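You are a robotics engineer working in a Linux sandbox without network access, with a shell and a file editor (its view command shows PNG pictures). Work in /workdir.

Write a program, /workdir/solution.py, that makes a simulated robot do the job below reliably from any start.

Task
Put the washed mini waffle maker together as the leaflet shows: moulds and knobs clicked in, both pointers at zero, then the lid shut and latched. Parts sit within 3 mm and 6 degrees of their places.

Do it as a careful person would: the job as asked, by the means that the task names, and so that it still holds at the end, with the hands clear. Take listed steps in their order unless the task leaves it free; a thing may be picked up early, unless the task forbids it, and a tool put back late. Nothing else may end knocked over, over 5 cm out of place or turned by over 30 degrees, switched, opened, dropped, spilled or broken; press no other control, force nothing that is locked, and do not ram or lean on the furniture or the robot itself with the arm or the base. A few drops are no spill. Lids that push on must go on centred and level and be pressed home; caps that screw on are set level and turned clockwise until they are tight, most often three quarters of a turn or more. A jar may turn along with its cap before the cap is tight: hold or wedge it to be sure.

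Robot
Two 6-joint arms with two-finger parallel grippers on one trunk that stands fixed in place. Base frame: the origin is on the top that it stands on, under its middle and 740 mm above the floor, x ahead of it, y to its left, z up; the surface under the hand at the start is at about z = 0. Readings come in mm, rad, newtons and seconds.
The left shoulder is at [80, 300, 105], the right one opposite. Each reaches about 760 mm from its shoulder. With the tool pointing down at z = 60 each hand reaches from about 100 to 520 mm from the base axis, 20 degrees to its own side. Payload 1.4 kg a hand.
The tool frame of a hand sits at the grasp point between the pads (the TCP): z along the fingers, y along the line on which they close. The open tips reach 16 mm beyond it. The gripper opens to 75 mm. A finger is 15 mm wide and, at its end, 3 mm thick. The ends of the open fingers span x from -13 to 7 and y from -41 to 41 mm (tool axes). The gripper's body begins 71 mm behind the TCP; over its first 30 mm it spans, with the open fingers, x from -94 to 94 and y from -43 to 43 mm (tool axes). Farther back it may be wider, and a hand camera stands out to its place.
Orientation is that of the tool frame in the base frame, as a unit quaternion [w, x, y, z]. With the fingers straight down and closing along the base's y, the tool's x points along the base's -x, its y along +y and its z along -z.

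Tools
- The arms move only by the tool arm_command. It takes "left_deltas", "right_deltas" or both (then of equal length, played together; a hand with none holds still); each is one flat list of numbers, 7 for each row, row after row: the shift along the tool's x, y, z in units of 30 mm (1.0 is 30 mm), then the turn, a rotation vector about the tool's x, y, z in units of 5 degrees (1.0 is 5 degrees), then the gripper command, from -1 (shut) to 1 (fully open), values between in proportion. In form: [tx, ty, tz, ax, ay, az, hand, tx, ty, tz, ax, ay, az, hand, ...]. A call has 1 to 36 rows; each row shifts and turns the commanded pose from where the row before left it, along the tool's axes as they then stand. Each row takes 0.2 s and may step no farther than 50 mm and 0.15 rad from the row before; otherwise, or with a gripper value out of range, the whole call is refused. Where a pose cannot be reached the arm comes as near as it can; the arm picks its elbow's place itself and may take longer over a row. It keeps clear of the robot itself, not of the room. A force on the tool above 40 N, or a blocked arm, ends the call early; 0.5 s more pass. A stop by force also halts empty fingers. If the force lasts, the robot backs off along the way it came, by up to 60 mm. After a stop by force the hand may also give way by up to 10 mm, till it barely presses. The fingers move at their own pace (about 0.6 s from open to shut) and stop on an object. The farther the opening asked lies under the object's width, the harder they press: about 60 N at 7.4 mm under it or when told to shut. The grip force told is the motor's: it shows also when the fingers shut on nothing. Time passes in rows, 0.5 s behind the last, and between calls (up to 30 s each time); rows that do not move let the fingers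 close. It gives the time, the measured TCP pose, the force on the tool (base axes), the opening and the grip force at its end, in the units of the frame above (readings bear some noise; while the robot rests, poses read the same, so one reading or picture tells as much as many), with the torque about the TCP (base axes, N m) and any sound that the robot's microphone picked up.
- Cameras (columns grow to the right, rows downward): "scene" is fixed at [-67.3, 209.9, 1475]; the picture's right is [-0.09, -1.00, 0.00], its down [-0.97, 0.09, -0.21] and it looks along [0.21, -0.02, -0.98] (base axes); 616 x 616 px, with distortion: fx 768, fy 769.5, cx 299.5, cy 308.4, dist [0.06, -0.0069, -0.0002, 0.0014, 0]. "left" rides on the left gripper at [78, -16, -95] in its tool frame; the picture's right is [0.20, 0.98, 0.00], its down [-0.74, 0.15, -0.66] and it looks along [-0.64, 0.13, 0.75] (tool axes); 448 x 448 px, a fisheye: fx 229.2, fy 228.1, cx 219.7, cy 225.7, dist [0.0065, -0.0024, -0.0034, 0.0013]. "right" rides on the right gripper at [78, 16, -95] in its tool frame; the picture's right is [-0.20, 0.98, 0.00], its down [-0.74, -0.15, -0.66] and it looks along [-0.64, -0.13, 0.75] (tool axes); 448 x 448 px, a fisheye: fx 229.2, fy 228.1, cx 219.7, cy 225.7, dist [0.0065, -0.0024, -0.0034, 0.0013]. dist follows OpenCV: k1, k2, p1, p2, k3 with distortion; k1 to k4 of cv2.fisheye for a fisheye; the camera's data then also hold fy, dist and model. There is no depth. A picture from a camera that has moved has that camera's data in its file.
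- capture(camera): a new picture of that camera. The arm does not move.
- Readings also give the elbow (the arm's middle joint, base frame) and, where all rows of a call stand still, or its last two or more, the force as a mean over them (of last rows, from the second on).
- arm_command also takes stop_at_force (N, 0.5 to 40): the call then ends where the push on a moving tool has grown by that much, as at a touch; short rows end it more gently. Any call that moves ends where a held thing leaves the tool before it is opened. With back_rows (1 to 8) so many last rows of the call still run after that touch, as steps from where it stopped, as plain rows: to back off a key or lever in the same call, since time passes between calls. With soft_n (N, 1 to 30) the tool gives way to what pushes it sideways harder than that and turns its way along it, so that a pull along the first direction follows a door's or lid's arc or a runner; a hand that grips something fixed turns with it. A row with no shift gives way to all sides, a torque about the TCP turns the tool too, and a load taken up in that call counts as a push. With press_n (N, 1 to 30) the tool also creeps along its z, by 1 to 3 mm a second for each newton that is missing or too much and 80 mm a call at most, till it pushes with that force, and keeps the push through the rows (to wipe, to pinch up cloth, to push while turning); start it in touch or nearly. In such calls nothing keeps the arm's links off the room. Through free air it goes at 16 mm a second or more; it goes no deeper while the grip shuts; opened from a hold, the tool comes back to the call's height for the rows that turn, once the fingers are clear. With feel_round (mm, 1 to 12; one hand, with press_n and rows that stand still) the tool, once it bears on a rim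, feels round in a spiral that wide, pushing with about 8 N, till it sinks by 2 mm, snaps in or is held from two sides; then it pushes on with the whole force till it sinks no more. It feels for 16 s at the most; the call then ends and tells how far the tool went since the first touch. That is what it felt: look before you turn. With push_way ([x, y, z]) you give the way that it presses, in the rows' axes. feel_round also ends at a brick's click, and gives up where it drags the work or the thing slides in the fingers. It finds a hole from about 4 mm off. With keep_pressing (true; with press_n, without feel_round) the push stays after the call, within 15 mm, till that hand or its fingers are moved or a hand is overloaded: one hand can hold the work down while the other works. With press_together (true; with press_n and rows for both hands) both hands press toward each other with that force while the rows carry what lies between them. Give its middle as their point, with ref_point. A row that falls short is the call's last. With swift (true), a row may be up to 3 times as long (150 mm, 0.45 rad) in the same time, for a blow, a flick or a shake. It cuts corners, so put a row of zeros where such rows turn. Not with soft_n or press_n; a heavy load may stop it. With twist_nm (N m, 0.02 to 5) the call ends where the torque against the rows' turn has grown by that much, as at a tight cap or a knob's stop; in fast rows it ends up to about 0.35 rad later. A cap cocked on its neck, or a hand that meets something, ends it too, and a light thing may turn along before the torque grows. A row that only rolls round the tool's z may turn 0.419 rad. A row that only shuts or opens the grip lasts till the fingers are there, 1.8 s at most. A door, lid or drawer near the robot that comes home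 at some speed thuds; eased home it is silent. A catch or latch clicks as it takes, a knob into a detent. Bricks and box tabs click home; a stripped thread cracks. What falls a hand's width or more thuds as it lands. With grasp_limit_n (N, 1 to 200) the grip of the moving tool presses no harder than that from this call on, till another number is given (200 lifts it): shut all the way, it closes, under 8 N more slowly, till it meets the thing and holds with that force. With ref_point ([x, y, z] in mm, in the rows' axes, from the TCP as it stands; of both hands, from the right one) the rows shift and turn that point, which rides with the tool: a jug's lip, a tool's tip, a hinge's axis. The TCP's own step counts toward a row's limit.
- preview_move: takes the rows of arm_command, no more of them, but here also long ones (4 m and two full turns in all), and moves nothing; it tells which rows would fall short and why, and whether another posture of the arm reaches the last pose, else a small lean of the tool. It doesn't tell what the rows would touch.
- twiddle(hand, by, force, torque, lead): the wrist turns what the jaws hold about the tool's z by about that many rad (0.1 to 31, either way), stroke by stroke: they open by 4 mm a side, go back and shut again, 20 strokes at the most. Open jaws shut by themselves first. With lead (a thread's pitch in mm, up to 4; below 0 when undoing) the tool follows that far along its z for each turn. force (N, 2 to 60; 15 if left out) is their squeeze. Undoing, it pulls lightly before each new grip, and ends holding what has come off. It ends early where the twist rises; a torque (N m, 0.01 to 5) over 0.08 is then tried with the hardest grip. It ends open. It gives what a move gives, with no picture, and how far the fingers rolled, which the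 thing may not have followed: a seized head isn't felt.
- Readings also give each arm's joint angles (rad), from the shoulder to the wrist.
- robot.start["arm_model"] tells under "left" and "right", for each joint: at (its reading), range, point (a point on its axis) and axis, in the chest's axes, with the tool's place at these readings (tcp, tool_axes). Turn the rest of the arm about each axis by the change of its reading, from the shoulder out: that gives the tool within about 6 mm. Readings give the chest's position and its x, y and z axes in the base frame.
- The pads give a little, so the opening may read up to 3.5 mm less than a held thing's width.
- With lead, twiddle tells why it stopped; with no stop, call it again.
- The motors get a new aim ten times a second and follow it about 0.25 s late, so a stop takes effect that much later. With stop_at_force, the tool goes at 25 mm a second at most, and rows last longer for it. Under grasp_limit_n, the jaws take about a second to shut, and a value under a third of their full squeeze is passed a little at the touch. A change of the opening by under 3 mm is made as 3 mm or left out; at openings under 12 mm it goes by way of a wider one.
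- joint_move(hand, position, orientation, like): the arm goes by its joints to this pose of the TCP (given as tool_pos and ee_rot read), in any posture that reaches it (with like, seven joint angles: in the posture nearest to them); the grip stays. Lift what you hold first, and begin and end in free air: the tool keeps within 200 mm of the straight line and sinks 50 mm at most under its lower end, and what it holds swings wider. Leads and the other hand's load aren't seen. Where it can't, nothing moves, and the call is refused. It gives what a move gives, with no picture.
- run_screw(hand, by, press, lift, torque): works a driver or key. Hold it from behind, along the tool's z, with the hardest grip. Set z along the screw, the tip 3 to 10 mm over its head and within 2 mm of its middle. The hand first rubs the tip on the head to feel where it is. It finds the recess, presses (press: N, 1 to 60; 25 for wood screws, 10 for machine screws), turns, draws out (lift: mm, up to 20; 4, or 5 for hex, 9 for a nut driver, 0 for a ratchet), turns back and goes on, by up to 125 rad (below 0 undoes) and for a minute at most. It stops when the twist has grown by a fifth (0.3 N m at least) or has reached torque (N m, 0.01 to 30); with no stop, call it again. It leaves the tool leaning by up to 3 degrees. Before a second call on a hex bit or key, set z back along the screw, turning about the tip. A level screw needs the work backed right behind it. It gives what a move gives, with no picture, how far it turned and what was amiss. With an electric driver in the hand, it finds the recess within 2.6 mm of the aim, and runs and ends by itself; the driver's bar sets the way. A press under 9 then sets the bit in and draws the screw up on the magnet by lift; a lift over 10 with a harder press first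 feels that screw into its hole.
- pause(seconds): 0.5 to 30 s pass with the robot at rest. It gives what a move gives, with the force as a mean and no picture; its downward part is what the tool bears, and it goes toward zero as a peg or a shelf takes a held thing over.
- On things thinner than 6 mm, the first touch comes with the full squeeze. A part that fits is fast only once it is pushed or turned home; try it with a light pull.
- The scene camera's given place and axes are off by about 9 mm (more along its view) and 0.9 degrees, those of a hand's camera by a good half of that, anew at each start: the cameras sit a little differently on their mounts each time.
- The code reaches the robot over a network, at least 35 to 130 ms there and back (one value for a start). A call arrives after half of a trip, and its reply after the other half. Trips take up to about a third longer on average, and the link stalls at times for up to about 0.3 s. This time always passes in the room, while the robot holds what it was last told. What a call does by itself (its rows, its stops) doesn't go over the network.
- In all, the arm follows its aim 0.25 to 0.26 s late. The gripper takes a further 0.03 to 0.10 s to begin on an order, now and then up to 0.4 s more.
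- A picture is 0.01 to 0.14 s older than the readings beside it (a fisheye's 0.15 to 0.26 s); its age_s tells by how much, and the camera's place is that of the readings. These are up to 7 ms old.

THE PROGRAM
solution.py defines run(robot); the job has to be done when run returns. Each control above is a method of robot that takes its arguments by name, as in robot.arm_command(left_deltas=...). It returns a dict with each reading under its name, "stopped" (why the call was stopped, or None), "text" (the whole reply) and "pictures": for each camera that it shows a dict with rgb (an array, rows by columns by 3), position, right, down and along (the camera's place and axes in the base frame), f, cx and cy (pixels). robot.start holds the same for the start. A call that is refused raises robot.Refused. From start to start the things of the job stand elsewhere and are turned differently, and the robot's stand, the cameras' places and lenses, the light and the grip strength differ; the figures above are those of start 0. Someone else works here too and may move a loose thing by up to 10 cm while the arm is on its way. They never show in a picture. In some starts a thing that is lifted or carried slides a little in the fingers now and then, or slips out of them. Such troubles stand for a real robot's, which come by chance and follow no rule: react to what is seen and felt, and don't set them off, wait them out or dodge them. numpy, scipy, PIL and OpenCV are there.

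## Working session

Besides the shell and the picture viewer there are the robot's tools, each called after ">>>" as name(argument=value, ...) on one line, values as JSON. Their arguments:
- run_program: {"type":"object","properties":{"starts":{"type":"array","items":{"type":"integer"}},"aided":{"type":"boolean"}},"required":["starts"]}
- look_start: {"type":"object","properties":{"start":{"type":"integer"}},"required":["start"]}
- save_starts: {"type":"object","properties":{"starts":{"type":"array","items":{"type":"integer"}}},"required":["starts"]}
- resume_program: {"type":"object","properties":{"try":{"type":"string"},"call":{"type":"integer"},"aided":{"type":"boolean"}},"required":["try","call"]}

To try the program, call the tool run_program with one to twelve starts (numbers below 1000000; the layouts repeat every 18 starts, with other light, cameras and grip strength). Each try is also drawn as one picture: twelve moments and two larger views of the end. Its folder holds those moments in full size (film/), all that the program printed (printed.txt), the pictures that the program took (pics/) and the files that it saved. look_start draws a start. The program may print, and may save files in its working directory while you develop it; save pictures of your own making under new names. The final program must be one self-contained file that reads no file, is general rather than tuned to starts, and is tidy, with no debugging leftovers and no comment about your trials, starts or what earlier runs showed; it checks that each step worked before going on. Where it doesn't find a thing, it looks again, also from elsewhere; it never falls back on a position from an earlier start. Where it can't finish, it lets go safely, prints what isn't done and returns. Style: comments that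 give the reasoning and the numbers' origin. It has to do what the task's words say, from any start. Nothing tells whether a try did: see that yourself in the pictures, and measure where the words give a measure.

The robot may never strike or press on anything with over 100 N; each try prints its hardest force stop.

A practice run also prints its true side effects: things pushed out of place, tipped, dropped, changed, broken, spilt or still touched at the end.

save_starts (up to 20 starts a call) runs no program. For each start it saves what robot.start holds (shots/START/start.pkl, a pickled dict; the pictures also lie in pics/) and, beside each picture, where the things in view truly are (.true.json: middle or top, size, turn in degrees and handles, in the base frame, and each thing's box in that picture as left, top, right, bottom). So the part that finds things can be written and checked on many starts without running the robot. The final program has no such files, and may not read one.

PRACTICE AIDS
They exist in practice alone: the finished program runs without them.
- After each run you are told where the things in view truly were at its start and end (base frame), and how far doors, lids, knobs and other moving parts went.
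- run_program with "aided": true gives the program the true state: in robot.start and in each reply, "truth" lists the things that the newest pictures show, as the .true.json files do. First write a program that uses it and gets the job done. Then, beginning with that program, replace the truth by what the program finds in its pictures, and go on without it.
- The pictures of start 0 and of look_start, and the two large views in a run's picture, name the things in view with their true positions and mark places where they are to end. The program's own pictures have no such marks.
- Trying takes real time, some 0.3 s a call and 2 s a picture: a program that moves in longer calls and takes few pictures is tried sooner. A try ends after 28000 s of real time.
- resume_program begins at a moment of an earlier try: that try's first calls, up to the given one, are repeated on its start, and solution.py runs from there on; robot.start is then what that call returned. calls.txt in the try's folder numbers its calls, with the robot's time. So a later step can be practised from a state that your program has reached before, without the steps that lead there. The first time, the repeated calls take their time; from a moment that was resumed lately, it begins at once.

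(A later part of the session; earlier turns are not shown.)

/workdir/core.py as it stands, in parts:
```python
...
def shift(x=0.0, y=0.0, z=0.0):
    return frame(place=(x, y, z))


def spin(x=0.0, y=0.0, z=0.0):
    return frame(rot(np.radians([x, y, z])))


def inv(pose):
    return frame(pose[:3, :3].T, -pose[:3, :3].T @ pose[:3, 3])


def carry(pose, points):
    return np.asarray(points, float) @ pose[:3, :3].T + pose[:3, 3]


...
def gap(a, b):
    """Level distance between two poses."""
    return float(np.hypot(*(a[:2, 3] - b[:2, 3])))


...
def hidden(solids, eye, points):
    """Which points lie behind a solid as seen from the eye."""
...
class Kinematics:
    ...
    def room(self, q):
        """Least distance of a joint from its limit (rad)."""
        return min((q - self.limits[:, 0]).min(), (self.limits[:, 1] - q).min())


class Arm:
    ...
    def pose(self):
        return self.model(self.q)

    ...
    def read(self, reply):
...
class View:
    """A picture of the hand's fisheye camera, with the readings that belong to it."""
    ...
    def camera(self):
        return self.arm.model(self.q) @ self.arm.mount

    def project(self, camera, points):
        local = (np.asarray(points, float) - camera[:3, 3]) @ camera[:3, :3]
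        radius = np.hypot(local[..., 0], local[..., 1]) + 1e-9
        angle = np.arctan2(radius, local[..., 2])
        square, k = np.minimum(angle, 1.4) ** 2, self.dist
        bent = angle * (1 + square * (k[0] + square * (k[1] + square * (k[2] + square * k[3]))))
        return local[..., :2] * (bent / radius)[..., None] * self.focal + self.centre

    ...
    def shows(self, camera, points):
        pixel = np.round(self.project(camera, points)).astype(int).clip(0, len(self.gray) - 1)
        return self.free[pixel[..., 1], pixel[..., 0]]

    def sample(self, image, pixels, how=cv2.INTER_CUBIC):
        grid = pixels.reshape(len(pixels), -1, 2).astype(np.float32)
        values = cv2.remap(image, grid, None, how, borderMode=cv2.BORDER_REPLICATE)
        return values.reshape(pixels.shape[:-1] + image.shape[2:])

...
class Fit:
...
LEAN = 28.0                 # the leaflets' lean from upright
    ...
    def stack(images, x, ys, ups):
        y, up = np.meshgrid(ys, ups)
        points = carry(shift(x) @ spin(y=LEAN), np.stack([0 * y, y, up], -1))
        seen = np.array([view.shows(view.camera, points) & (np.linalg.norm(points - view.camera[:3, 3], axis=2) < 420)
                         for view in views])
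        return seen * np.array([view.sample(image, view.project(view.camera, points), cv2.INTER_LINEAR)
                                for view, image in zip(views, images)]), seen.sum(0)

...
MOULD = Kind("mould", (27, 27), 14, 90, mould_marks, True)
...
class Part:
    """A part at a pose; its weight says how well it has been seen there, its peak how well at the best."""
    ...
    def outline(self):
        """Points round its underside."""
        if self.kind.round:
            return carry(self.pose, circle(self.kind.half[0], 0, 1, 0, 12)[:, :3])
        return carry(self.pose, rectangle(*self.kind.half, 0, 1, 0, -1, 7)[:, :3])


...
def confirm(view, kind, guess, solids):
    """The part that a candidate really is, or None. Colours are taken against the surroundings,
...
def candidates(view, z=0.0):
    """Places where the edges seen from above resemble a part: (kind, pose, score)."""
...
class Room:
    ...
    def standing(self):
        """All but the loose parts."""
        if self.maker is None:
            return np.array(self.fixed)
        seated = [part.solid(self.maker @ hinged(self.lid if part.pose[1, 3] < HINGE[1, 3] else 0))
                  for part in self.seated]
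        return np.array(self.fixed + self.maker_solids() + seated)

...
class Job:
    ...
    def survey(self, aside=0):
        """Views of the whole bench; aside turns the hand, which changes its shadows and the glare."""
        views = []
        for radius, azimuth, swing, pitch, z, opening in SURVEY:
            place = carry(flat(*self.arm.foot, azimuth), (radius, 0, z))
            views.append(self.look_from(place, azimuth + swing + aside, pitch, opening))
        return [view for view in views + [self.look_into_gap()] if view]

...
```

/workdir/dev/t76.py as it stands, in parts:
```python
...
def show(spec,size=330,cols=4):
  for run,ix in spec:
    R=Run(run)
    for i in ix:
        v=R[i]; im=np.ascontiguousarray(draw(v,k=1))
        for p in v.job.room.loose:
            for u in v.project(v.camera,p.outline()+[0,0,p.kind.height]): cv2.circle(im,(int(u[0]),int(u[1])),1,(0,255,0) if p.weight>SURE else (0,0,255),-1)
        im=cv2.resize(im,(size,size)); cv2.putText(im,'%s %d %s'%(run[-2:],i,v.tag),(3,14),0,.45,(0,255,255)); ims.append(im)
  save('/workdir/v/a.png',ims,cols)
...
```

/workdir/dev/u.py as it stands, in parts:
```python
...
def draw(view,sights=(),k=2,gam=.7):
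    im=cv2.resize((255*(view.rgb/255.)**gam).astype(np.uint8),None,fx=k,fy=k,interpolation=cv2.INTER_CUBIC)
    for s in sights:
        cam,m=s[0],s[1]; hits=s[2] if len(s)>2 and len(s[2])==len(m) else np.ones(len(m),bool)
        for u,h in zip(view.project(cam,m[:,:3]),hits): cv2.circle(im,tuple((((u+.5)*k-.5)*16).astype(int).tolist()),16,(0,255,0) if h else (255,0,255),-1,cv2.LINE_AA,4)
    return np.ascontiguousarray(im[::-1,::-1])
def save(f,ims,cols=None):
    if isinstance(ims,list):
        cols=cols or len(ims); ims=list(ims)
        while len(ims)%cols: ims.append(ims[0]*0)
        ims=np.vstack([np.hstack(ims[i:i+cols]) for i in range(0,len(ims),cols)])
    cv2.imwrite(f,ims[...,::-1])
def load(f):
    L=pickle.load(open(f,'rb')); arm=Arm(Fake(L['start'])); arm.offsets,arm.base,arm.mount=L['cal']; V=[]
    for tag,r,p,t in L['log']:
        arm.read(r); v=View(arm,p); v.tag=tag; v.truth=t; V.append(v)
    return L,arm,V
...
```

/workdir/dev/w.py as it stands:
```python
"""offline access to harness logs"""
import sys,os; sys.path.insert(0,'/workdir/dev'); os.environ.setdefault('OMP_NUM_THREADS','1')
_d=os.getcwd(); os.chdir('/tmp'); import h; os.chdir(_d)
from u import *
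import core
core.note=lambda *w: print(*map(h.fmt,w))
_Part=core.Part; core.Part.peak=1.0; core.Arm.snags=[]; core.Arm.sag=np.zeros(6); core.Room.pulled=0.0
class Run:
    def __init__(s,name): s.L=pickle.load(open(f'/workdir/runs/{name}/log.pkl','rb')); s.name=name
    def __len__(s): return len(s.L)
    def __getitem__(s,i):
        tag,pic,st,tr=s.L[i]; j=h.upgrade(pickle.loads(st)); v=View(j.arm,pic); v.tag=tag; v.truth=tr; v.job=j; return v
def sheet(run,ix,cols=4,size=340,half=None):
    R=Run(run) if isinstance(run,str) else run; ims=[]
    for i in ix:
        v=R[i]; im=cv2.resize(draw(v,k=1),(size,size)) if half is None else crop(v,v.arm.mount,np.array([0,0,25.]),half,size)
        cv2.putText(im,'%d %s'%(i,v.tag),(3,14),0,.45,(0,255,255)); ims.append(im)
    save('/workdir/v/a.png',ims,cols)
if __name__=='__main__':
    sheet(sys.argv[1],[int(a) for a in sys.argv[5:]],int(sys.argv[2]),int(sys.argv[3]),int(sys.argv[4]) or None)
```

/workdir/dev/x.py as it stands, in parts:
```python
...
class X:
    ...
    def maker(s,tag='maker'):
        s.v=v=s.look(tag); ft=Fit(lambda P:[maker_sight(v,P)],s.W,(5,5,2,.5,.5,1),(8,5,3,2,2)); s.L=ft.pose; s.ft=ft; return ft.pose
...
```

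```bash
cd /workdir/dev; grep -n "TROUBLE\|LOST" ../runs/049_start140/notes.txt | cut -c1-200; head -5 ../runs/049_start139/notes.txt | tail -1; python - <<'E'
from w import *
for r,a in (('049_start139',46),('049_start140',54)):
    R=Run(r)
    print([(i,R.L[i][0][:4]+R.L[i][0][10:14]) for i in range(a,len(R))])
    for i in (a+1,a+16,len(R)-1):
        j=R[i].job; print(i,[(p.kind.name[:4],*p.pose[:3,3].round(),round(p.weight,1),round(p.peak,1)) for p in j.room.loose if p.kind is MOULD or p.weight>.5])
E
```

```text
13:41 p16 TROUBLE the arm was stopped: stopped in row 14 (left hand): the held thing left the tool; the commanded pose is now the measured one
14:44 p16 LOST at [442.4 254.4  93.6] [  20.3 -214.1   93.6]
35:87 p24 TROUBLE the arm was stopped: stopped in row 6 (left hand): the held thing left the tool; the commanded pose is now the measured one
36:92 p24 LOST at [430.  105.4  58.2] [   9.7 -364.8   58.2]
29 p13 (moul 481.00 -98.00 1.00) (moul 401.00 -97.00 1.60) (moul 325.00 -85.00 1.30) (drip 362.00 -167.00 0.20) (moul 238.00 -86.00 1.20) (moul 306.00 -7.00 2.30) (moul 415.00 -20.00 2.10) (heat 201.00 62.00 2.00) (time 220.00 116.00 1.60) (corn 526.00 -7.00 0.10) (drip 261.00 189.00 2.40) (moul 133.00 30.00 1.10) (corn 163.00 64.00 0.20) (drip 163.00 347.00 3.20) (corn 165.00 233.00 5.60) (corn 233.00 264.00 6.50) (corn 374.00 91.00 3.90) (corn 287.00 103.00 4.60)
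[(46, 'linet'), (47, 'looksurv'), (48, 'looksurv'), (49, 'looksurv'), (50, 'looksurv'), (51, 'looksurv'), (52, 'looksurv'), (53, 'looksurv'), (54, 'looksurv'), (55, 'looksurv'), (56, 'lookmake'), (57, 'lookmake'), (58, 'lookmake'), (59, 'lookmake'), (60, 'lookmake'), (61, 'looksurv'), (62, 'looksurv'), (63, 'looksurv'), (64, 'looksurv'), (65, 'looksurv'), (66, 'looksurv'), (67, 'looksurv'), (68, 'looksurv'), (69, 'lookmake'), (70, 'lookmake'), (71, 'lookmake'), (72, 'lookmake'), (73, 'lookmake'), (74, 'looksurv'), (75, 'looksurv'), (76, 'looksurv'), (77, 'looksurv'), (78, 'looksurv'), (79, 'looksurv'), (80, 'looksurv'), (81, 'looksurv'), (82, 'lookmake'), (83, 'lookmake'), (84, 'lookmake'), (85, 'lookmake'), (86, 'lookmake')]
47 [('heat', np.float64(201.0), np.float64(62.0), np.float64(-0.0), np.float64(0.7), np.float64(2.0)), ('drip', np.float64(261.0), np.float64(189.0), np.float64(1.0), np.float64(2.4), np.float64(2.4)), ('drip', np.float64(163.0), np.float64(347.0), np.float64(1.0), np.float64(3.2), np.float64(3.2)), ('corn', np.float64(165.0), np.float64(233.0), np.float64(-3.0), np.float64(5.6), np.float64(5.6)), ('corn', np.float64(233.0), np.float64(264.0), np.float64(-0.0), np.float64(6.5), np.float64(6.5)), ('time', np.float64(221.0), np.float64(116.0), np.float64(-2.0), np.float64(2.9), np.float64(2.9)), ('corn', np.float64(288.0), np.float64(102.0), np.float64(0.0), np.float64(7.1), np.float64(7.1)), ('corn', np.float64(372.0), np.float64(90.0), np.float64(2.0), np.float64(7.1), np.float64(7.1))]
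62 [('time', np.float64(221.0), np.float64(116.0), np.float64(-2.0), np.float64(3.8), np.float64(3.8)), ('heat', np.float64(201.0), np.float64(65.0), np.float64(-1.0), np.float64(2.3), np.float64(2.3)), ('corn', np.float64(289.0), np.float64(102.0), np.float64(-3.0), np.float64(9.9), np.float64(9.9)), ('corn', np.float64(166.0), np.float64(231.0), np.float64(-4.0), np.float64(9.3), np.float64(9.3)), ('drip', np.float64(264.0), np.float64(186.0), np.float64(-0.0), np.float64(1.5), np.float64(3.8)), ('drip', np.float64(163.0), np.float64(347.0), np.float64(0.0), np.float64(3.3), np.float64(3.3)), ('corn', np.float64(235.0), np.float64(263.0), np.float64(2.0), np.float64(1.6), np.float64(11.4)), ('corn', np.float64(372.0), np.float64(92.0), np.float64(-4.0), np.float64(11.4), np.float64(11.4))]
86 [('corn', np.float64(536.0), np.float64(-23.0), np.float64(1.0), np.float64(0.7), np.float64(0.7)), ('heat', np.float64(201.0), np.float64(65.0), np.float64(-1.0), np.float64(6.1), np.float64(6.1)), ('time', np.float64(220.0), np.float64(117.0), np.float64(-2.0), np.float64(9.5), np.float64(9.5)), ('corn', np.float64(289.0), np.float64(102.0), np.float64(-1.0), np.float64(15.3), np.float64(15.3)), ('drip', np.float64(263.0), np.float64(186.0), np.float64(-0.0), np.float64(3.5), np.float64(3.8)), ('drip', np.float64(163.0), np.float64(347.0), np.float64(0.0), np.float64(7.4), np.float64(7.4)), ('corn', np.float64(236.0), np.float64(263.0), np.float64(-4.0), np.float64(5.7), np.float64(11.4)), ('corn', np.float64(166.0), np.float64(231.0), np.float64(-4.0), np.float64(3.2), np.float64(9.3)), ('corn', np.float64(372.0), np.float64(93.0), np.float64(-4.0), np.float64(2.3), np.float64(14.8))]
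[(54, 'linet'), (55, 'looksurv'), (56, 'looksurv'), (57, 'looksurv'), (58, 'looksurv'), (59, 'looksurv'), (60, 'looksurv'), (61, 'looksurv'), (62, 'looksurv'), (63, 'looksurv'), (64, 'looklook'), (65, 'lookmake'), (66, 'lookmake'), (67, 'lookmake'), (68, 'lookmake'), (69, 'lookmake'), (70, 'looksurv'), (71, 'looksurv'), (72, 'looksurv'), (73, 'looksurv'), (74, 'looksurv'), (75, 'looksurv'), (76, 'looksurv'), (77, 'looksurv'), (78, 'looklook'), (79, 'lookmake'), (80, 'lookmake'), (81, 'lookmake'), (82, 'lookmake'), (83, 'lookmake'), (84, 'looksurv'), (85, 'looksurv'), (86, 'looksurv'), (87, 'looksurv'), (88, 'looksurv'), (89, 'looksurv'), (90, 'looksurv'), (91, 'looksurv'), (92, 'looksurv'), (93, 'looklook'), (94, 'lookmake'), (95, 'lookmake'), (96, 'lookmake'), (97, 'lookmake'), (98, 'lookmake')]
55 [('drip', np.float64(176.0), np.float64(380.0), np.float64(-0.0), np.float64(2.2), np.float64(2.2)), ('corn', np.float64(229.0), np.float64(400.0), np.float64(-2.0), np.float64(5.7), np.float64(5.7)), ('heat', np.float64(233.0), np.float64(168.0), np.float64(-1.0), np.float64(2.7), np.float64(3.0)), ('time', np.float64(284.0), np.float64(127.0), np.float64(-1.0), np.float64(7.6), np.float64(7.6)), ('corn', np.float64(335.0), np.float64(147.0), np.float64(-1.0), np.float64(1.6), np.float64(4.6)), ('drip', np.float64(270.0), np.float64(243.0), np.float64(-0.0), np.float64(6.1), np.float64(6.1)), ('corn', np.float64(210.0), np.float64(309.0), np.float64(-3.0), np.float64(6.2), np.float64(6.2)), ('corn', np.float64(540.0), np.float64(128.0), np.float64(2.0), np.float64(11.0), np.float64(11.0))]
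70 [('corn', np.float64(335.0), np.float64(148.0), np.float64(2.0), np.float64(5.2), np.float64(5.2)), ('time', np.float64(284.0), np.float64(129.0), np.float64(-1.0), np.float64(10.6), np.float64(10.6)), ('heat', np.float64(232.0), np.float64(170.0), np.float64(-1.0), np.float64(2.3), np.float64(3.6)), ('drip', np.float64(271.0), np.float64(244.0), np.float64(1.0), np.float64(12.5), np.float64(12.5)), ('drip', np.float64(177.0), np.float64(381.0), np.float64(-0.0), np.float64(4.6), np.float64(4.6)), ('corn', np.float64(229.0), np.float64(396.0), np.float64(-2.0), np.float64(12.0), np.float64(12.0)), ('corn', np.float64(209.0), np.float64(308.0), np.float64(-3.0), np.float64(11.5), np.float64(11.5)), ('corn', np.float64(542.0), np.float64(128.0), np.float64(-1.0), np.float64(16.0), np.float64(16.0))]
98 [('time', np.float64(284.0), np.float64(130.0), np.float64(-0.0), np.float64(14.6), np.float64(14.6)), ('corn', np.float64(335.0), np.float64(149.0), np.float64(0.0), np.float64(7.6), np.float64(7.6)), ('heat', np.float64(233.0), np.float64(170.0), np.float64(-2.0), np.float64(6.7), np.float64(6.7)), ('drip', np.float64(271.0), np.float64(243.0), np.float64(1.0), np.float64(7.8), np.float64(14.2)), ('drip', np.float64(176.0), np.float64(381.0), np.float64(-0.0), np.float64(10.2), np.float64(10.2)), ('corn', np.float64(230.0), np.float64(397.0), np.float64(-2.0), np.float64(21.9), np.float64(21.9)), ('corn', np.float64(209.0), np.float64(308.0), np.float64(-3.0), np.float64(23.7), np.float64(23.7)), ('corn', np.float64(542.0), np.float64(128.0), np.float64(-0.0), np.float64(5.5), np.float64(17.9))]
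```

```bash
cd /workdir/dev; python - <<'E'
from w import *
ims=[]
for r,ix in (('049_start139',(52,53,54,67,68,80)),('049_start140',(17,18,56,57,63,71))):
    R=Run(r)
    for i in ix:
        v=R[i]; im=cv2.resize(draw(v,k=1),(380,380)); cv2.putText(im,'%s %d %s'%(r[-3:],i,v.tag),(3,14),0,.45,(0,255,255)); ims.append(im)
save('/workdir/v/a.png',ims,4)
E
```

```text
(no output)
```

View /workdir/v/a.png

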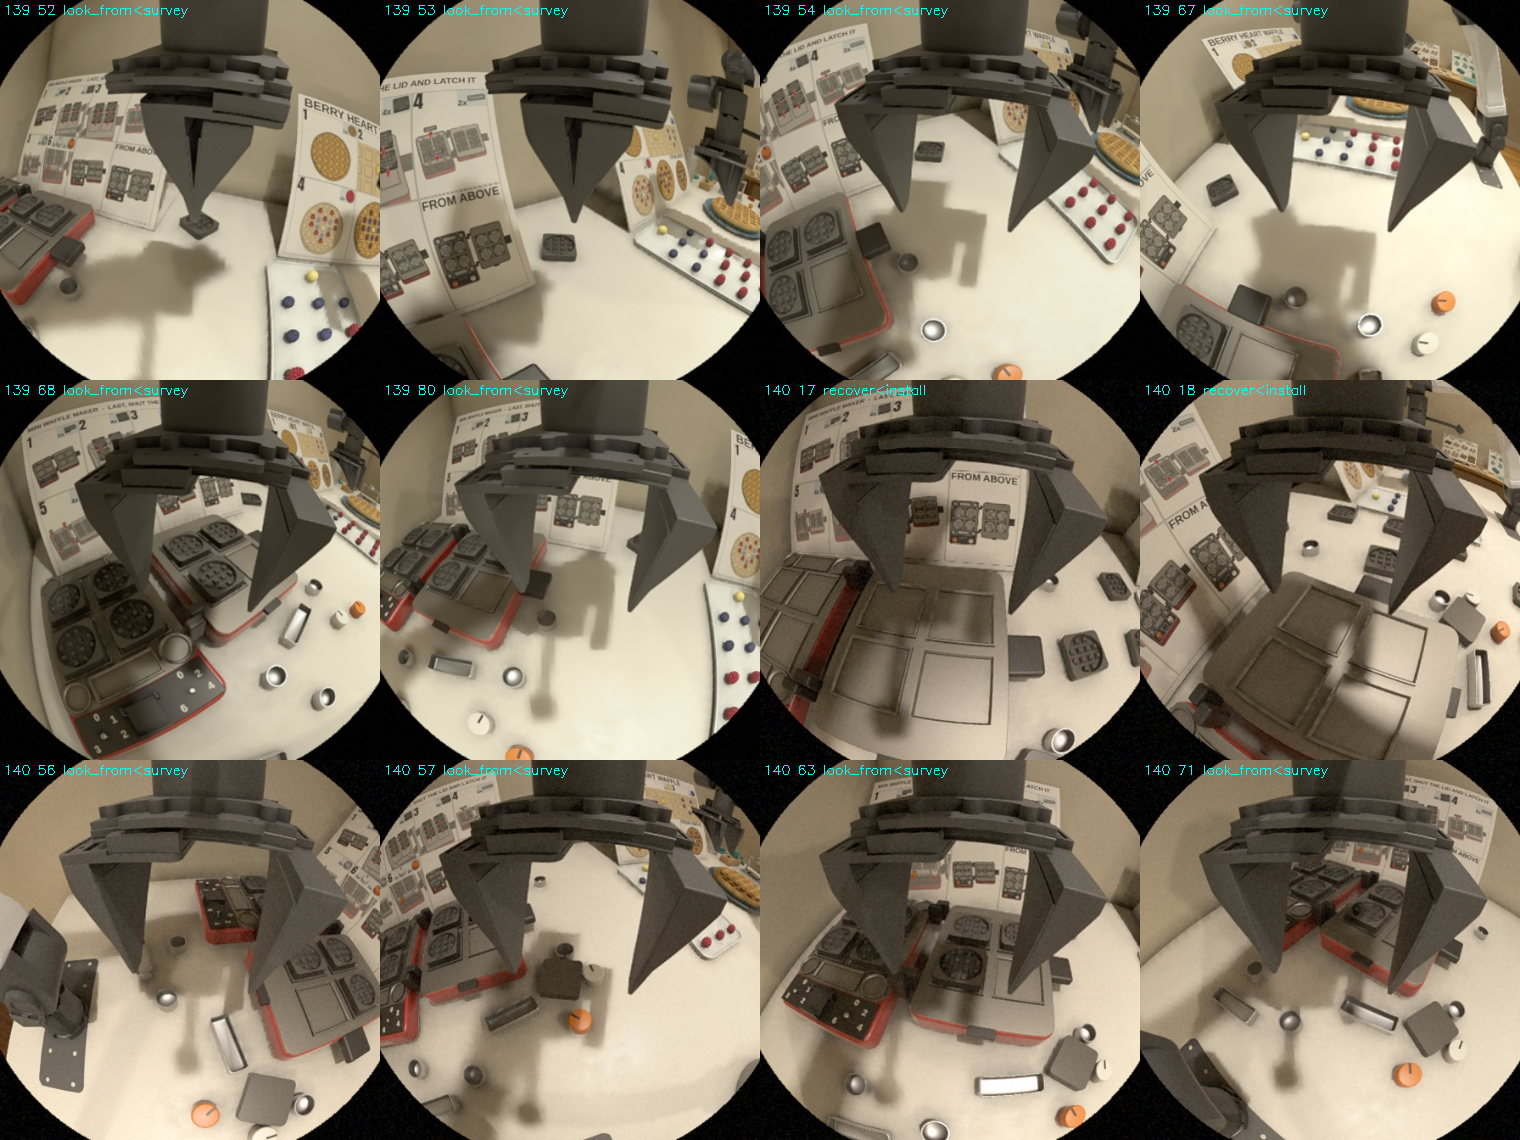

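```bash
cd /workdir; sed -n 95,159p src/40_maker.py; cd dev; python - <<'E'
from w import *
R=Run('049_start139')
v=R[53]; j=v.job; print('gap',j.room.gap,len(j.room.fixed))
for s in j.room.fixed[3:]: print(inv(np.vstack([s[:12].reshape(3,4),[0,0,0,1]]))[:3,3],s[12:])
for k,p,s in candidates(v):
    if k is MOULD:
        c=confirm(v,k,p,()); print(p[:3,3],s,c and c.weight, hidden(j.room.standing(),v.camera[:3,3],Part(k,p).outline()+[0,0,15]).mean())
E
cd ..; grep -H "LOST" runs/*/notes.txt | cut -c1-110
```

```text
        return np.r_[(np.array(errors) / [0.7, 0.7, 0.7, 0.004, 0.004, 0.004]).ravel(), values[:9] / spread]

    q, camera = sightings[0]
    first = arm.model(q) @ arm.mount @ inv(camera)
    best = least_squares(misses, np.r_[np.zeros(9), first[:2, 3], yaw_of(first)], loss="soft_l1",
                         x_scale=np.r_[spread, 5, 5, 1])
    return flat(*best.x[9:]), np.sqrt(np.mean(misses(best.x) ** 2))


def find_wall(views, maker):
    """The side wall's foot as a line y = y0 + slope * x: a step from the bright table to the duller
    wall that lies in the same place in all views, unlike the arm's shadows."""
    nearest = carry(maker, [[104, 77, 0], [-151, 77, 0]])[:, 1].max()
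    xs, ys = np.arange(40.0, 500.0, 6.0), np.arange(nearest - 40, nearest + 200, 2.0)
    best = (0.0, nearest + 15, 0.0)
    for slope in np.arange(-0.08, 0.081, 0.01):
        x, y = np.meshgrid(xs, ys, indexing="ij")
        points = np.stack([x, y + slope * (x - maker[0, 3]), np.zeros_like(x)], -1)
        total, count = np.zeros(len(ys)), np.full(len(ys), 25.0)
        for view in views:
            eye = view.camera[:3, 3]
            over = carry(inv(maker), points + (eye - points) * (FLOOR + 8) / eye[2])
            seen = view.shows(view.camera, points) & (np.linalg.norm(points - eye, axis=2) < 2 * eye[2])
            seen &= (over[..., 1] > 82) | (over[..., 0] < -156)
            light = view.sample(np.log(view.gray + 10), view.project(view.camera, points), cv2.INTER_LINEAR)
            step = -gaussian_filter1d(light, 1.0, order=1)
            total += (np.clip(step, -0.04, 0.04) * seen).sum(0)
            count += seen.sum(0)
        score = total / count * (ys > nearest)
        best = max(best, (score.max(), ys[score.argmax()], slope))
    return best


def find_leaflets(views, maker, wall):
    """The leaflets behind the work: x of their foot, and y of both sides of the gap between them.
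    Their plane is the one on which the views' prints agree; the gap is the dull stretch in it."""
    views = [view for view in views if view.camera[0, 2] > 0.2]
    lights = [np.log(view.gray + 10) for view in views]
    inks = [np.clip(cv2.GaussianBlur(light, (0, 0), 1.5) - cv2.GaussianBlur(light, (0, 0), 6), -0.2, 0.2)
            for light in lights]

    def stack(images, x, ys, ups):
        y, up = np.meshgrid(ys, ups)
        points = carry(shift(x) @ spin(y=LEAN), np.stack([0 * y, y, up], -1))
        seen = np.array([view.shows(view.camera, points) & (np.linalg.norm(points - view.camera[:3, 3], axis=2) < 420)
                         for view in views])
        return seen * np.array([view.sample(image, view.project(view.camera, points), cv2.INTER_LINEAR)
                                for view, image in zip(views, images)]), seen.sum(0)

    def agreement(x):
        ink, count = stack(inks, x, np.arange(wall - 500, wall, 3.0), np.arange(0, 300, 3.0))
        own = (ink ** 2).sum(0)
        return ((ink.sum(0) ** 2 - own) / np.maximum(count - 1, 1)).sum() / ((own * (count > 1)).sum() + 10)

    rough = max(maker[0, 3] + np.arange(100, 290, 8.0), key=agreement)
    x = max(rough + np.arange(-6, 7, 3.0), key=agreement)
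    ys = np.arange(wall - 300, wall - 850, -3.0)
    light, count = stack(lights, x, ys, np.arange(90, 260, 3.0))
    light, seen = light.sum(0) / np.maximum(count, 1), (count > 0).sum(0) > 5
    paper = np.array([np.percentile(column[rows > 0], 80) for column, rows in zip(light.T[seen], count.T[seen])])
    dull = np.r_[0, np.cumsum(np.mean(np.percentile(paper, (20, 80))) - paper)]
    first, last = np.unravel_index(np.triu(dull - dull[:, None]).argmax(), (len(dull),) * 2)
    return x, ys[seen][first], ys[seen][last - 1]


gap [ 534.83 -128.74] 6
[404.32 675.75 450.  ] [900. 151. 450.   0.]
[681.72 405.38  15.33] [127.5  494.62 222.5    0.  ]
[ 681.72 -534.12   15.33] [127.5  365.88 222.5    0.  ]
[ 297.3 -278.3    0. ] 0.34905976 None 0.0
[ 327.3 -284.3    0. ] 0.37754905 None 0.0
[ 429.3 -284.3    0. ] 0.43969852 None 0.0
[ 438.3 -146.3    0. ] 0.3197155 None 0.0
[ 451.8 -155.3    0. ] 0.32324398 None 0.0
[474.3 165.7   0. ] 0.31570852 None 0.6875
[ 486.3 -275.3    0. ] 0.35916263 None 0.0
[ 499.8 -269.3    0. ] 0.34773436 None 0.0
[502.8  72.7   0. ] 0.32309288 None 0.0
[519.3  63.7   0. ] 0.31349403 None 0.28125
[532.8  48.7   0. ] 0.3407637 None 0.46875
[ 541.8 -182.3    0. ] 0.39505154 None 0.34375
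[ 558.3 -183.8    0. ] 0.34785432 None 0.40625
[558.3 -18.8   0. ] 0.46406704 None 0.78125
[ 568.8 -179.3    0. ] 0.35849017 None 0.53125
[577.8 -35.3   0. ] 0.6600522 0.3553404345257297 1.0
[597.3 123.7   0. ] 0.38427675 None 1.0
[609.3  63.7   0. ] 0.3773085 None 1.0
[610.8  41.2   0. ] 0.3237586 None 1.0
[622.8 122.2   0. ] 0.3799911 None 1.0
[ 630.3 -243.8    0. ] 0.37717667 None 1.0
[643.8  36.7   0. ] 0.3428362 None 1.0
[643.8  62.2   0. ] 0.30595642 None 1.0
[648.3 122.2   0. ] 0.47121587 None 1.0
[664.8 122.2   0. ] 0.39127627 None 1.0
[673.8 209.2   0. ] 0.38652962 None 1.0
[718.8 -48.8   0. ] 0.33690947 None 1.0
[736.8 -54.8   0. ] 0.34846148 None 1.0
runs/033_start42/notes.txt:84 p25 LOST at [394.  213.   76.2] [   7.6 -289.6   76.2]
runs/033_start43/notes.txt:317 p65 LOST at [308.4 160.1  83.8] [ -92.9 -234.3   83.8]
runs/033_start51/notes.txt:107 p24 LOST at [421.6 178.6  75. ] [  30.8 -315.    75. ]
runs/039_start72/notes.txt:72 p20 LOST at [376.1 148.7  88.3] [  -6.8 -367.9   88.3]
runs/039_start81/notes.txt:315 p60 LOST at [283.9  99.3  29.6] [ -91.2 -396.3   29.6]
runs/039_start81/notes.txt:337 p64 LOST at [284.6  98.9  30.1] [ -90.5 -396.6   30.1]
runs/039_start83/notes.txt:110 p28 LOST at [356.8  19.2  74. ] [ -74.5 -425.4   74. ]
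runs/039_start83/notes.txt:125 p32 LOST at [363.   22.3  72.7] [ -68.1 -422.8   72.7]
runs/039_start86/notes.txt:194 p41 LOST at [297.6  70.3  82.4] [-119.7 -398.6   82.4]
runs/039_start87/notes.txt:242 p47 LOST at [410.8 175.5  83.3] [  19.5 -306.6   83.3]
runs/039_start87/notes.txt:366 p68 LOST at [254.3  68.9  31. ] [-132.9 -420.3   31. ]
runs/041_start102/notes.txt:236 p47 LOST at [274.9 253.4  82.3] [-169.1 -218.2   82.3]
runs/041_start105/notes.txt:142 p31 LOST at [170.5 128.   66.9] [-219.2 -361.2   66.9]
runs/042_start113/notes.txt:594 p93 LOST at [417.6 211.1  85.3] [  36.6 -176.2   85.3]
runs/042_start113/notes.txt:672 p108 LOST at [252.6  68.5  30.3] [-124.6 -322.9   30.3]
runs/042_start113/notes.txt:732 p117 LOST at [468.4 329.7  57.3] [ 85.4 -57.7  57.3]
runs/045_start126/notes.txt:339 p55 LOST at [256.1 324.7  82. ] [-134.3 -165.    82. ]
runs/045_start126/notes.txt:519 p94 LOST at [485.8 536.4  85.2] [84.8 55.5 85.2]
runs/049_start137/notes.txt:383 p70 LOST at [323.3 429.6  77. ] [-92.5 -61.2  77. ]
runs/049_start140/notes.txt:44 p16 LOST at [442.4 254.4  93.6] [  20.3 -214.1   93.6]
runs/049_start140/notes.txt:92 p24 LOST at [430.  105.4  58.2] [   9.7 -364.8   58.2]
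runs/049_start141/notes.txt:358 p59 LOST at [472.9  84.4  63. ] [  87.3 -389.7   63. ]
runs/049_start141/notes.txt:539 p104 LOST at [473.5 413.1  42.2] [ 74.9 -60.8  42.2]
runs/049_start146/notes.txt:270 p47 LOST at [459.7  -4.7  75.1] [  12.  -422.2   75.1]
```

```bash
cd /workdir/dev; cat > t91.py <<'E'
from w import *
import glob,re
rows=[]
for f in sorted(glob.glob('/workdir/runs/*/log.pkl')):
    d=f.split('/')[-2]; n=int(d.split('start')[1]) if 'start' in d else -1
    ss=sorted(glob.glob(f[:-7]+'s*.pkl'),key=lambda s:int(re.findall(r's(\d+)\.pkl',s)[0]))
    if not ss or int(d[:3])<30 or 'STATE x' not in open(f[:-7]+'notes.txt').read(): continue
    try: j=pickle.load(open(ss[0],'rb'))
    except Exception as e: print(d,e); continue
    r=j.room; a,b=r.fixed[-2:]
    c=lambda s:inv(np.vstack([s[:12].reshape(3,4),[0,0,0,1]]))[:3,3]
    le,rs=c(a)[1]-a[13]+4,c(b)[1]+b[13]-4
    rows.append((n%18,d,*r.maker[:2,3],r.wall,r.gap[0],le,rs))
for r in sorted(rows): print('%2d %-14s maker %4.0f %4.0f wall %4.0f x %4.0f le %4.0f rs %4.0f | wall-le %4.0f maker-le %4.0f gap %4.0f x-mx %4.0f'%(*r,r[4]-r[6],r[3]-r[6],r[6]-r[7],r[5]-r[2]))
E
python t91.py
```

```text
 0 033_start36    maker  396  516 wall  622 x  536 le  133 rs  -74 | wall-le  489 maker-le  383 gap  207 x-mx  140
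 0 037_start54    maker  396  516 wall  624 x  536 le  135 rs  -75 | wall-le  489 maker-le  381 gap  210 x-mx  140
 0 039_start72    maker  396  515 wall  623 x  536 le  131 rs  -76 | wall-le  492 maker-le  383 gap  207 x-mx  140
 0 041_start90    maker  397  516 wall  624 x  537 le  132 rs  -75 | wall-le  492 maker-le  384 gap  207 x-mx  140
 0 042_start108   maker  395  515 wall  623 x  535 le  134 rs  -73 | wall-le  489 maker-le  381 gap  207 x-mx  140
 0 045_start126   maker  395  515 wall  623 x  535 le  134 rs  -73 | wall-le  489 maker-le  381 gap  207 x-mx  140
 0 049_start144   maker  396  516 wall  624 x  536 le  132 rs  -75 | wall-le  492 maker-le  384 gap  207 x-mx  140
 1 045_start127   maker  405  402 wall  527 x  550 le   41 rs -163 | wall-le  486 maker-le  361 gap  204 x-mx  145
 1 049_start145   maker  407  402 wall  527 x  552 le   38 rs -166 | wall-le  489 maker-le  364 gap  204 x-mx  145
 2 039_start74    maker  379  410 wall  527 x  551 le   56 rs -169 | wall-le  471 maker-le  354 gap  225 x-mx  172
 2 041_start92    maker  368  383 wall  527 x  548 le   56 rs -166 | wall-le  471 maker-le  328 gap  222 x-mx  180
 2 042_start110   maker  380  410 wall  529 x  552 le   52 rs -170 | wall-le  477 maker-le  358 gap  222 x-mx  172
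 2 049_start146   maker  377  410 wall  529 x  549 le   55 rs -167 | wall-le  474 maker-le  355 gap  222 x-mx  172
 3 041_start93    maker  403  511 wall  622 x  543 le  124 rs  -74 | wall-le  498 maker-le  387 gap  198 x-mx  140
 3 042_start111   maker  402  511 wall  620 x  539 le  125 rs  -73 | wall-le  495 maker-le  386 gap  198 x-mx  137
 3 049_start147   maker  402  512 wall  622 x  542 le  124 rs  -74 | wall-le  498 maker-le  388 gap  198 x-mx  140
 4 041_start94    maker  407  427 wall  531 x  544 le   39 rs -165 | wall-le  492 maker-le  388 gap  204 x-mx  137
 4 042_start112   maker  406  426 wall  531 x  546 le   39 rs -165 | wall-le  492 maker-le  388 gap  204 x-mx  140
 4 049_start148   maker  407  426 wall  531 x  544 le   42 rs -162 | wall-le  489 maker-le  385 gap  204 x-mx  137
 5 041_start95    maker  378  424 wall  523 x  531 le   55 rs -164 | wall-le  468 maker-le  369 gap  219 x-mx  153
 5 042_start113   maker  377  425 wall  528 x  530 le   57 rs -162 | wall-le  471 maker-le  368 gap  219 x-mx  153
 6 033_start42    maker  393  501 wall  631 x  538 le  124 rs  -23 | wall-le  507 maker-le  378 gap  147 x-mx  145
 6 037_start60    maker  393  502 wall  631 x  538 le  127 rs  -62 | wall-le  504 maker-le  375 gap  189 x-mx  145
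 6 039_start78    maker  391  500 wall  629 x  536 le  125 rs  -13 | wall-le  504 maker-le  375 gap  138 x-mx  145
 6 041_start96    maker  394  501 wall  631 x  539 le  124 rs  -23 | wall-le  507 maker-le  377 gap  147 x-mx  145
 6 042_start114   maker  391  501 wall  631 x  536 le  127 rs  -14 | wall-le  504 maker-le  375 gap  141 x-mx  145
 7 033_start43    maker  360  406 wall  531 x  521 le   36 rs -156 | wall-le  495 maker-le  370 gap  192 x-mx  161
 9 037_start63    maker  391  489 wall  623 x  536 le  170 rs  -73 | wall-le  453 maker-le  320 gap  243 x-mx  145
 9 039_start81    maker  392  489 wall  621 x  537 le  171 rs  -72 | wall-le  450 maker-le  318 gap  243 x-mx  145
 9 041_start99    maker  394  489 wall  621 x  537 le  171 rs  -72 | wall-le  450 maker-le  318 gap  243 x-mx  143
 9 042_start117   maker  361  441 wall  628 x  541 le  169 rs  -74 | wall-le  459 maker-le  273 gap  243 x-mx  180
10 042_start118   maker  398  422 wall  529 x  554 le   76 rs -164 | wall-le  453 maker-le  347 gap  240 x-mx  156
10 045_start136   maker  396  422 wall  530 x  552 le   77 rs -163 | wall-le  453 maker-le  344 gap  240 x-mx  156
11 037_start65    maker  418  486 wall  629 x  558 le  158 rs  -67 | wall-le  471 maker-le  328 gap  225 x-mx  140
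11 039_start83    maker  391  448 wall  628 x  555 le  160 rs  -65 | wall-le  468 maker-le  288 gap  225 x-mx  164
11 041_start101   maker  419  487 wall  633 x  559 le  159 rs  -66 | wall-le  474 maker-le  328 gap  225 x-mx  140
11 042_start119   maker  418  487 wall  629 x  558 le  158 rs  -67 | wall-le  471 maker-le  328 gap  225 x-mx  140
11 049_start137   maker  417  486 wall  631 x  557 le  160 rs  -65 | wall-le  471 maker-le  327 gap  225 x-mx  140
12 041_start102   maker  390  504 wall  628 x  554 le  136 rs  -71 | wall-le  492 maker-le  368 gap  207 x-mx  164
12 042_start120   maker  388  504 wall  628 x  549 le  139 rs  -68 | wall-le  489 maker-le  365 gap  207 x-mx  161
12 049_start138   maker  389  504 wall  626 x  550 le  137 rs  -70 | wall-le  489 maker-le  367 gap  207 x-mx  161
13 049_start139   maker  403  400 wall  527 x  535 le  -85 rs -172 | wall-le  612 maker-le  486 gap   87 x-mx  132
14 037_start68    maker  425  469 wall  619 x  562 le  169 rs  -83 | wall-le  450 maker-le  300 gap  252 x-mx  137
14 039_start86    maker  425  468 wall  618 x  562 le  168 rs  -84 | wall-le  450 maker-le  300 gap  252 x-mx  137
14 049_start140   maker  426  469 wall  615 x  563 le  171 rs  -84 | wall-le  444 maker-le  298 gap  255 x-mx  137
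15 033_start51    maker  389  519 wall  626 x  561 le  146 rs  -70 | wall-le  480 maker-le  373 gap  216 x-mx  172
15 037_start69    maker  389  519 wall  626 x  561 le  146 rs  -70 | wall-le  480 maker-le  373 gap  216 x-mx  172
15 039_start87    maker  390  519 wall  626 x  565 le  146 rs  -70 | wall-le  480 maker-le  373 gap  216 x-mx  175
15 041_start105   maker  390  519 wall  628 x  562 le  145 rs  -71 | wall-le  483 maker-le  374 gap  216 x-mx  172
15 049_start141   maker  389  519 wall  628 x  564 le  145 rs  -71 | wall-le  483 maker-le  374 gap  216 x-mx  175
16 049_start142   maker  411  412 wall  523 x  548 le   22 rs -173 | wall-le  501 maker-le  390 gap  195 x-mx  137
17 045_start125   maker  419  417 wall  527 x  570 le   35 rs -172 | wall-le  492 maker-le  383 gap  207 x-mx  151
17 049_start143   maker  418  418 wall  526 x  571 le   37 rs -170 | wall-le  489 maker-le  381 gap  207 x-mx  153
```

```bash
cd /workdir/dev; cat > t92.py <<'E'
from w import *
import glob
ims=[]
for d in '049_start139 041_start96 039_start78 033_start42 049_start144 049_start145 049_start146 049_start140 049_start142 049_start143 041_start99 045_start136'.split():
    R=Run(d); n=[i for i in range(20) if 'inspect' in R.L[i][0]][0]; j=R[n].job
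    V=[View.__new__(View) for i in range(n)]
    V=[]
    for i in range(n):
        v=R[i]; v.arm=j.arm
        if 'gap' not in v.tag and 'look_into' not in v.tag: V.append(v)
    views=[v for v in V if v.camera[0,2]>.2]; x=j.room.gap[0]; wall=j.room.wall
    ys=np.arange(wall-300,wall-850,-3.); y,up=np.meshgrid(ys,np.arange(260,20,-3.))
    P=carry(shift(x)@spin(y=LEAN),np.stack([0*y,y,up],-1))
    seen=np.array([v.shows(v.camera,P)&(np.linalg.norm(P-v.camera[:3,3],axis=2)<420) for v in views])
    L=[np.log(v.gray+10) for v in views]; I=[np.clip(cv2.GaussianBlur(l,(0,0),1.5)-cv2.GaussianBlur(l,(0,0),6),-.2,.2) for l in L]
    st=lambda A:(seen*np.array([v.sample(a,v.project(v.camera,P),cv2.INTER_LINEAR) for v,a in zip(views,A)])).sum(0)/np.maximum(seen.sum(0),1)
    a=np.hstack([np.exp(st(L)),128+600*st(I)]).clip(0,255).astype(np.uint8); a=cv2.cvtColor(cv2.resize(a,None,fx=2,fy=2),cv2.COLOR_GRAY2RGB)
    cv2.putText(a,d,(3,14),0,.45,(0,255,255)); ims.append(a)
save('/workdir/v/a.png',ims,2)
E
python t92.py
```

```text
(no output)
```

View /workdir/v/a.png

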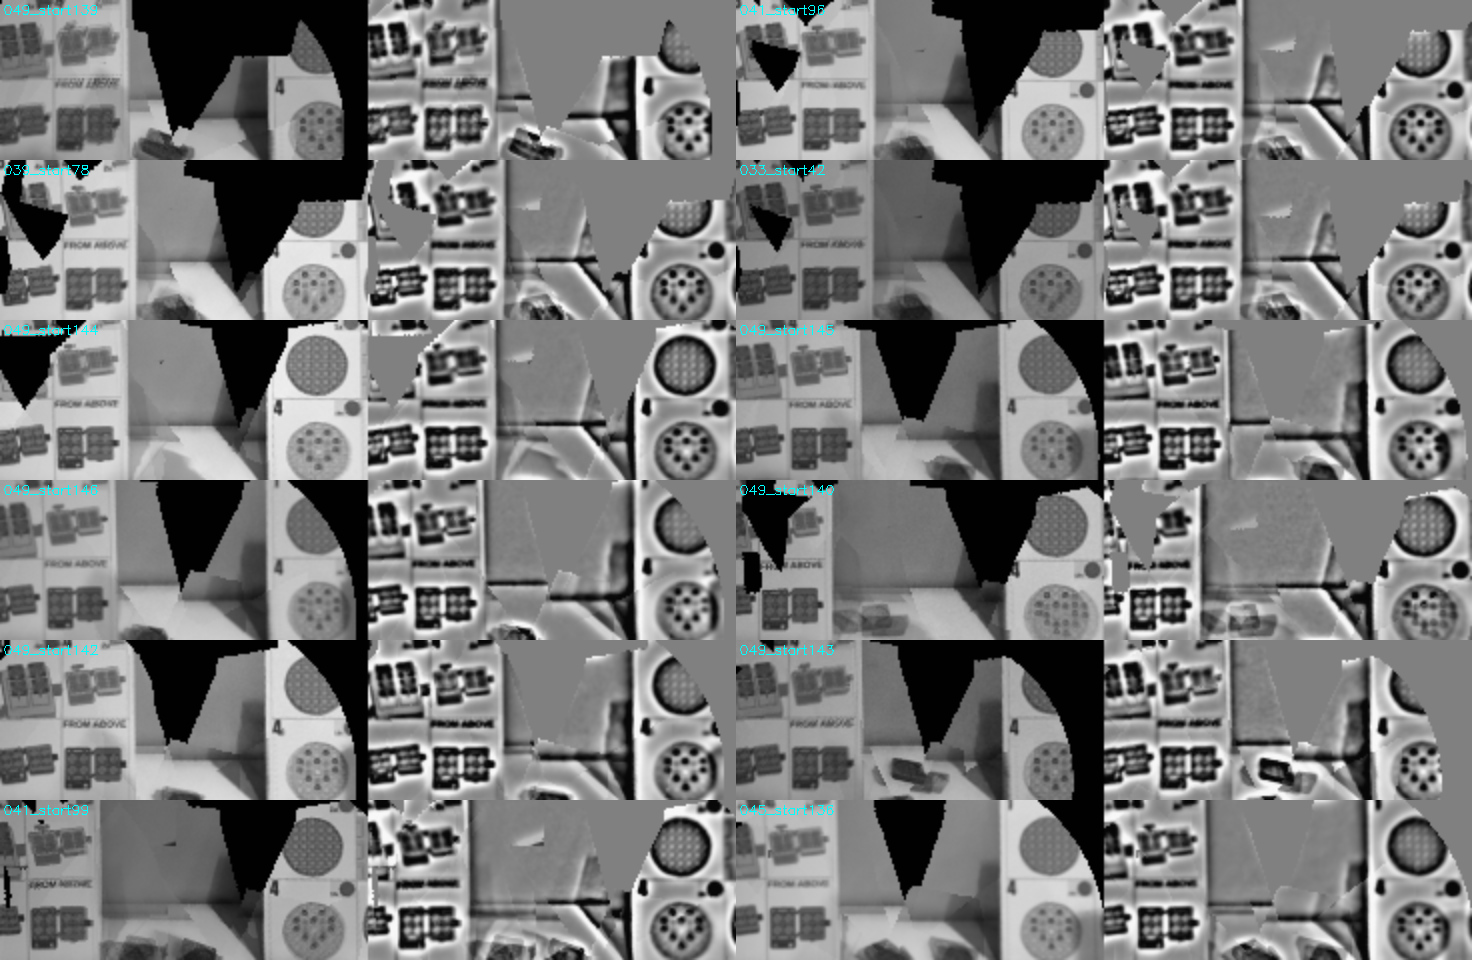

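```bash
cd /workdir/dev; cat > t93.py <<'E'
from w import *
import glob,re,os
def edges(views,x,wall):
    ys=np.arange(wall-380,wall-800,-3.); y,up=np.meshgrid(ys,np.arange(110,260,3.))
    P=carry(shift(x)@spin(y=LEAN),np.stack([0*y,y,up],-1))
    total=0;count=10
    for v in views:
        seen=v.shows(v.camera,P)&(np.linalg.norm(P-v.camera[:3,3],axis=2)<520)
        step=gaussian_filter1d(v.sample(np.log(v.gray+10),v.project(v.camera,P),cv2.INTER_LINEAR),1.5,order=1)
        total=total+(np.clip(step,-.03,.03)*seen).sum(0); count=count+seen.sum(0)
    s=total/count
    l=np.argmin(s*(ys>wall-560)); r=np.argmax(s*(ys<ys[l]-150))
    return ys[l],ys[r],s[l]/.03,s[r]/.03,np.sort(s*(ys>wall-560)*(abs(ys-ys[l])>15))[0]/.03,np.max(s*(ys<ys[l]-150)*(abs(ys-ys[r])>15))/.03
rows=[]
for f in sorted(glob.glob('/workdir/runs/*/log.pkl')):
    d=f.split('/')[-2]
    if int(d[:3])<37 or 'STATE x' not in open(f[:-7]+'notes.txt').read(): continue
    R=Run(d); n=[i for i in range(30) if 'inspect' in R.L[i][0]]
    if not n: continue
    n=n[0]; j=R[n].job; V=[]
    for i in range(n):
        v=R[i]; v.arm=j.arm
        if 'look_into' not in v.tag: V.append(v)
    views=[v for v in V if v.camera[0,2]>.2]; a,b=j.room.fixed[-2:]
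    c=lambda s:inv(np.vstack([s[:12].reshape(3,4),[0,0,0,1]]))[:3,3]
    rows.append((int(d.split('start')[1])%18,d,c(a)[1]-a[13]+4,c(b)[1]+b[13]-4,*edges(views,j.room.gap[0],j.room.wall)))
for r in sorted(rows): print('%2d %-13s old %4.0f %4.0f new %4.0f %4.0f  %.2f %.2f | %.2f %.2f'%r)
E
python t93.py
```

```text
 0 037_start54   old  135  -75 new  139  -77  -0.96 0.86 | -0.34 0.19
 0 039_start72   old  131  -76 new  135  -78  -0.95 0.86 | -0.37 0.20
 0 041_start90   old  132  -75 new  136  -77  -0.95 0.86 | -0.33 0.16
 0 042_start108  old  134  -73 new  135  -78  -0.96 0.85 | -0.36 0.18
 0 045_start126  old  134  -73 new  138  -78  -0.96 0.86 | -0.35 0.18
 0 049_start144  old  132  -75 new  136  -77  -0.96 0.88 | -0.36 0.16
 1 045_start127  old   41 -163 new   45 -159  -0.91 0.90 | -0.29 0.21
 1 049_start145  old   38 -166 new   45 -165  -0.92 0.90 | -0.34 0.18
 2 039_start74   old   56 -169 new   57 -165  -0.93 0.88 | -0.19 0.15
 2 041_start92   old   56 -166 new   57 -165  -0.93 0.90 | -0.21 0.18
 2 042_start110  old   52 -170 new   56 -166  -0.90 0.91 | -0.15 0.15
 2 049_start146  old   55 -167 new   56 -163  -0.91 0.90 | -0.18 0.11
 3 041_start93   old  124  -74 new  128  -76  -0.95 0.87 | -0.34 0.17
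 3 042_start111  old  125  -73 new  126  -78  -0.95 0.86 | -0.32 0.19
 3 049_start147  old  124  -74 new  122  -79  -0.95 0.85 | -0.32 0.18
 4 041_start94   old   39 -165 new   46 -161  -0.96 0.89 | -0.36 0.28
 4 042_start112  old   39 -165 new   43 -161  -0.92 0.89 | -0.35 0.21
 4 049_start148  old   42 -162 new   43 -158  -0.91 0.90 | -0.35 0.24
 5 041_start95   old   55 -164 new   56 -163  -0.88 0.90 | -0.20 0.13
 5 042_start113  old   57 -162 new   55 -158  -0.82 0.91 | -0.21 0.20
 6 037_start60   old  127  -62 new  128  -67  -0.97 0.83 | -0.35 0.19
 6 039_start78   old  125  -13 new  126  -66  -0.95 0.80 | -0.37 0.15
 6 041_start96   old  124  -23 new  125  -70  -0.96 0.81 | -0.38 0.20
 6 042_start114  old  127  -14 new  125  -67  -0.96 0.82 | -0.40 0.16
 9 037_start63   old  170  -73 new  177  -75  -0.96 0.88 | -0.12 0.17
 9 039_start81   old  171  -72 new  175  -77  -0.96 0.86 | -0.15 0.18
 9 041_start99   old  171  -72 new  175  -74  -0.95 0.86 | -0.14 0.11
 9 042_start117  old  169  -74 new  173  -79  -0.97 0.85 | -0.12 0.19
10 042_start118  old   76 -164 new   80 -166  -0.95 0.90 | -0.19 0.17
10 045_start136  old   77 -163 new   81 -168  -0.95 0.91 | -0.21 0.20
11 037_start65   old  158  -67 new  162  -69  -0.96 0.85 | -0.14 0.20
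11 039_start83   old  160  -65 new  164  -64  -0.96 0.85 | -0.12 0.16
11 041_start101  old  159  -66 new  163  -68  -0.94 0.87 | -0.13 0.19
11 042_start119  old  158  -67 new  162  -69  -0.96 0.86 | -0.16 0.18
11 049_start137  old  160  -65 new  164  -67  -0.97 0.86 | -0.13 0.17
12 041_start102  old  136  -71 new  140  -73  -0.95 0.84 | -0.37 0.16
12 042_start120  old  139  -68 new  143  -64  -0.95 0.85 | -0.35 0.21
12 049_start138  old  137  -70 new  141  -72  -0.95 0.87 | -0.38 0.23
13 049_start139  old  -85 -172 new   36 -168  -0.93 0.88 | -0.34 0.16
14 037_start68   old  169  -83 new  170  -88  -0.97 0.82 | -0.15 0.24
14 039_start86   old  168  -84 new  172  -89  -0.96 0.84 | -0.16 0.25
14 049_start140  old  171  -84 new  175  -80  -0.95 0.82 | -0.17 0.16
15 037_start69   old  146  -70 new  150  -72  -0.95 0.85 | -0.12 0.20
15 039_start87   old  146  -70 new  150  -66  -0.96 0.82 | -0.18 0.19
15 041_start105  old  145  -71 new  149  -73  -0.94 0.88 | -0.28 0.17
15 049_start141  old  145  -71 new  149  -73  -0.95 0.84 | -0.34 0.17
16 049_start142  old   22 -173 new   23 -169  -0.94 0.89 | -0.27 0.17
17 045_start125  old   35 -172 new   39 -171  -0.91 0.89 | -0.29 0.14
17 049_start143  old   37 -170 new   41 -166  -0.91 0.87 | -0.30 0.16
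```

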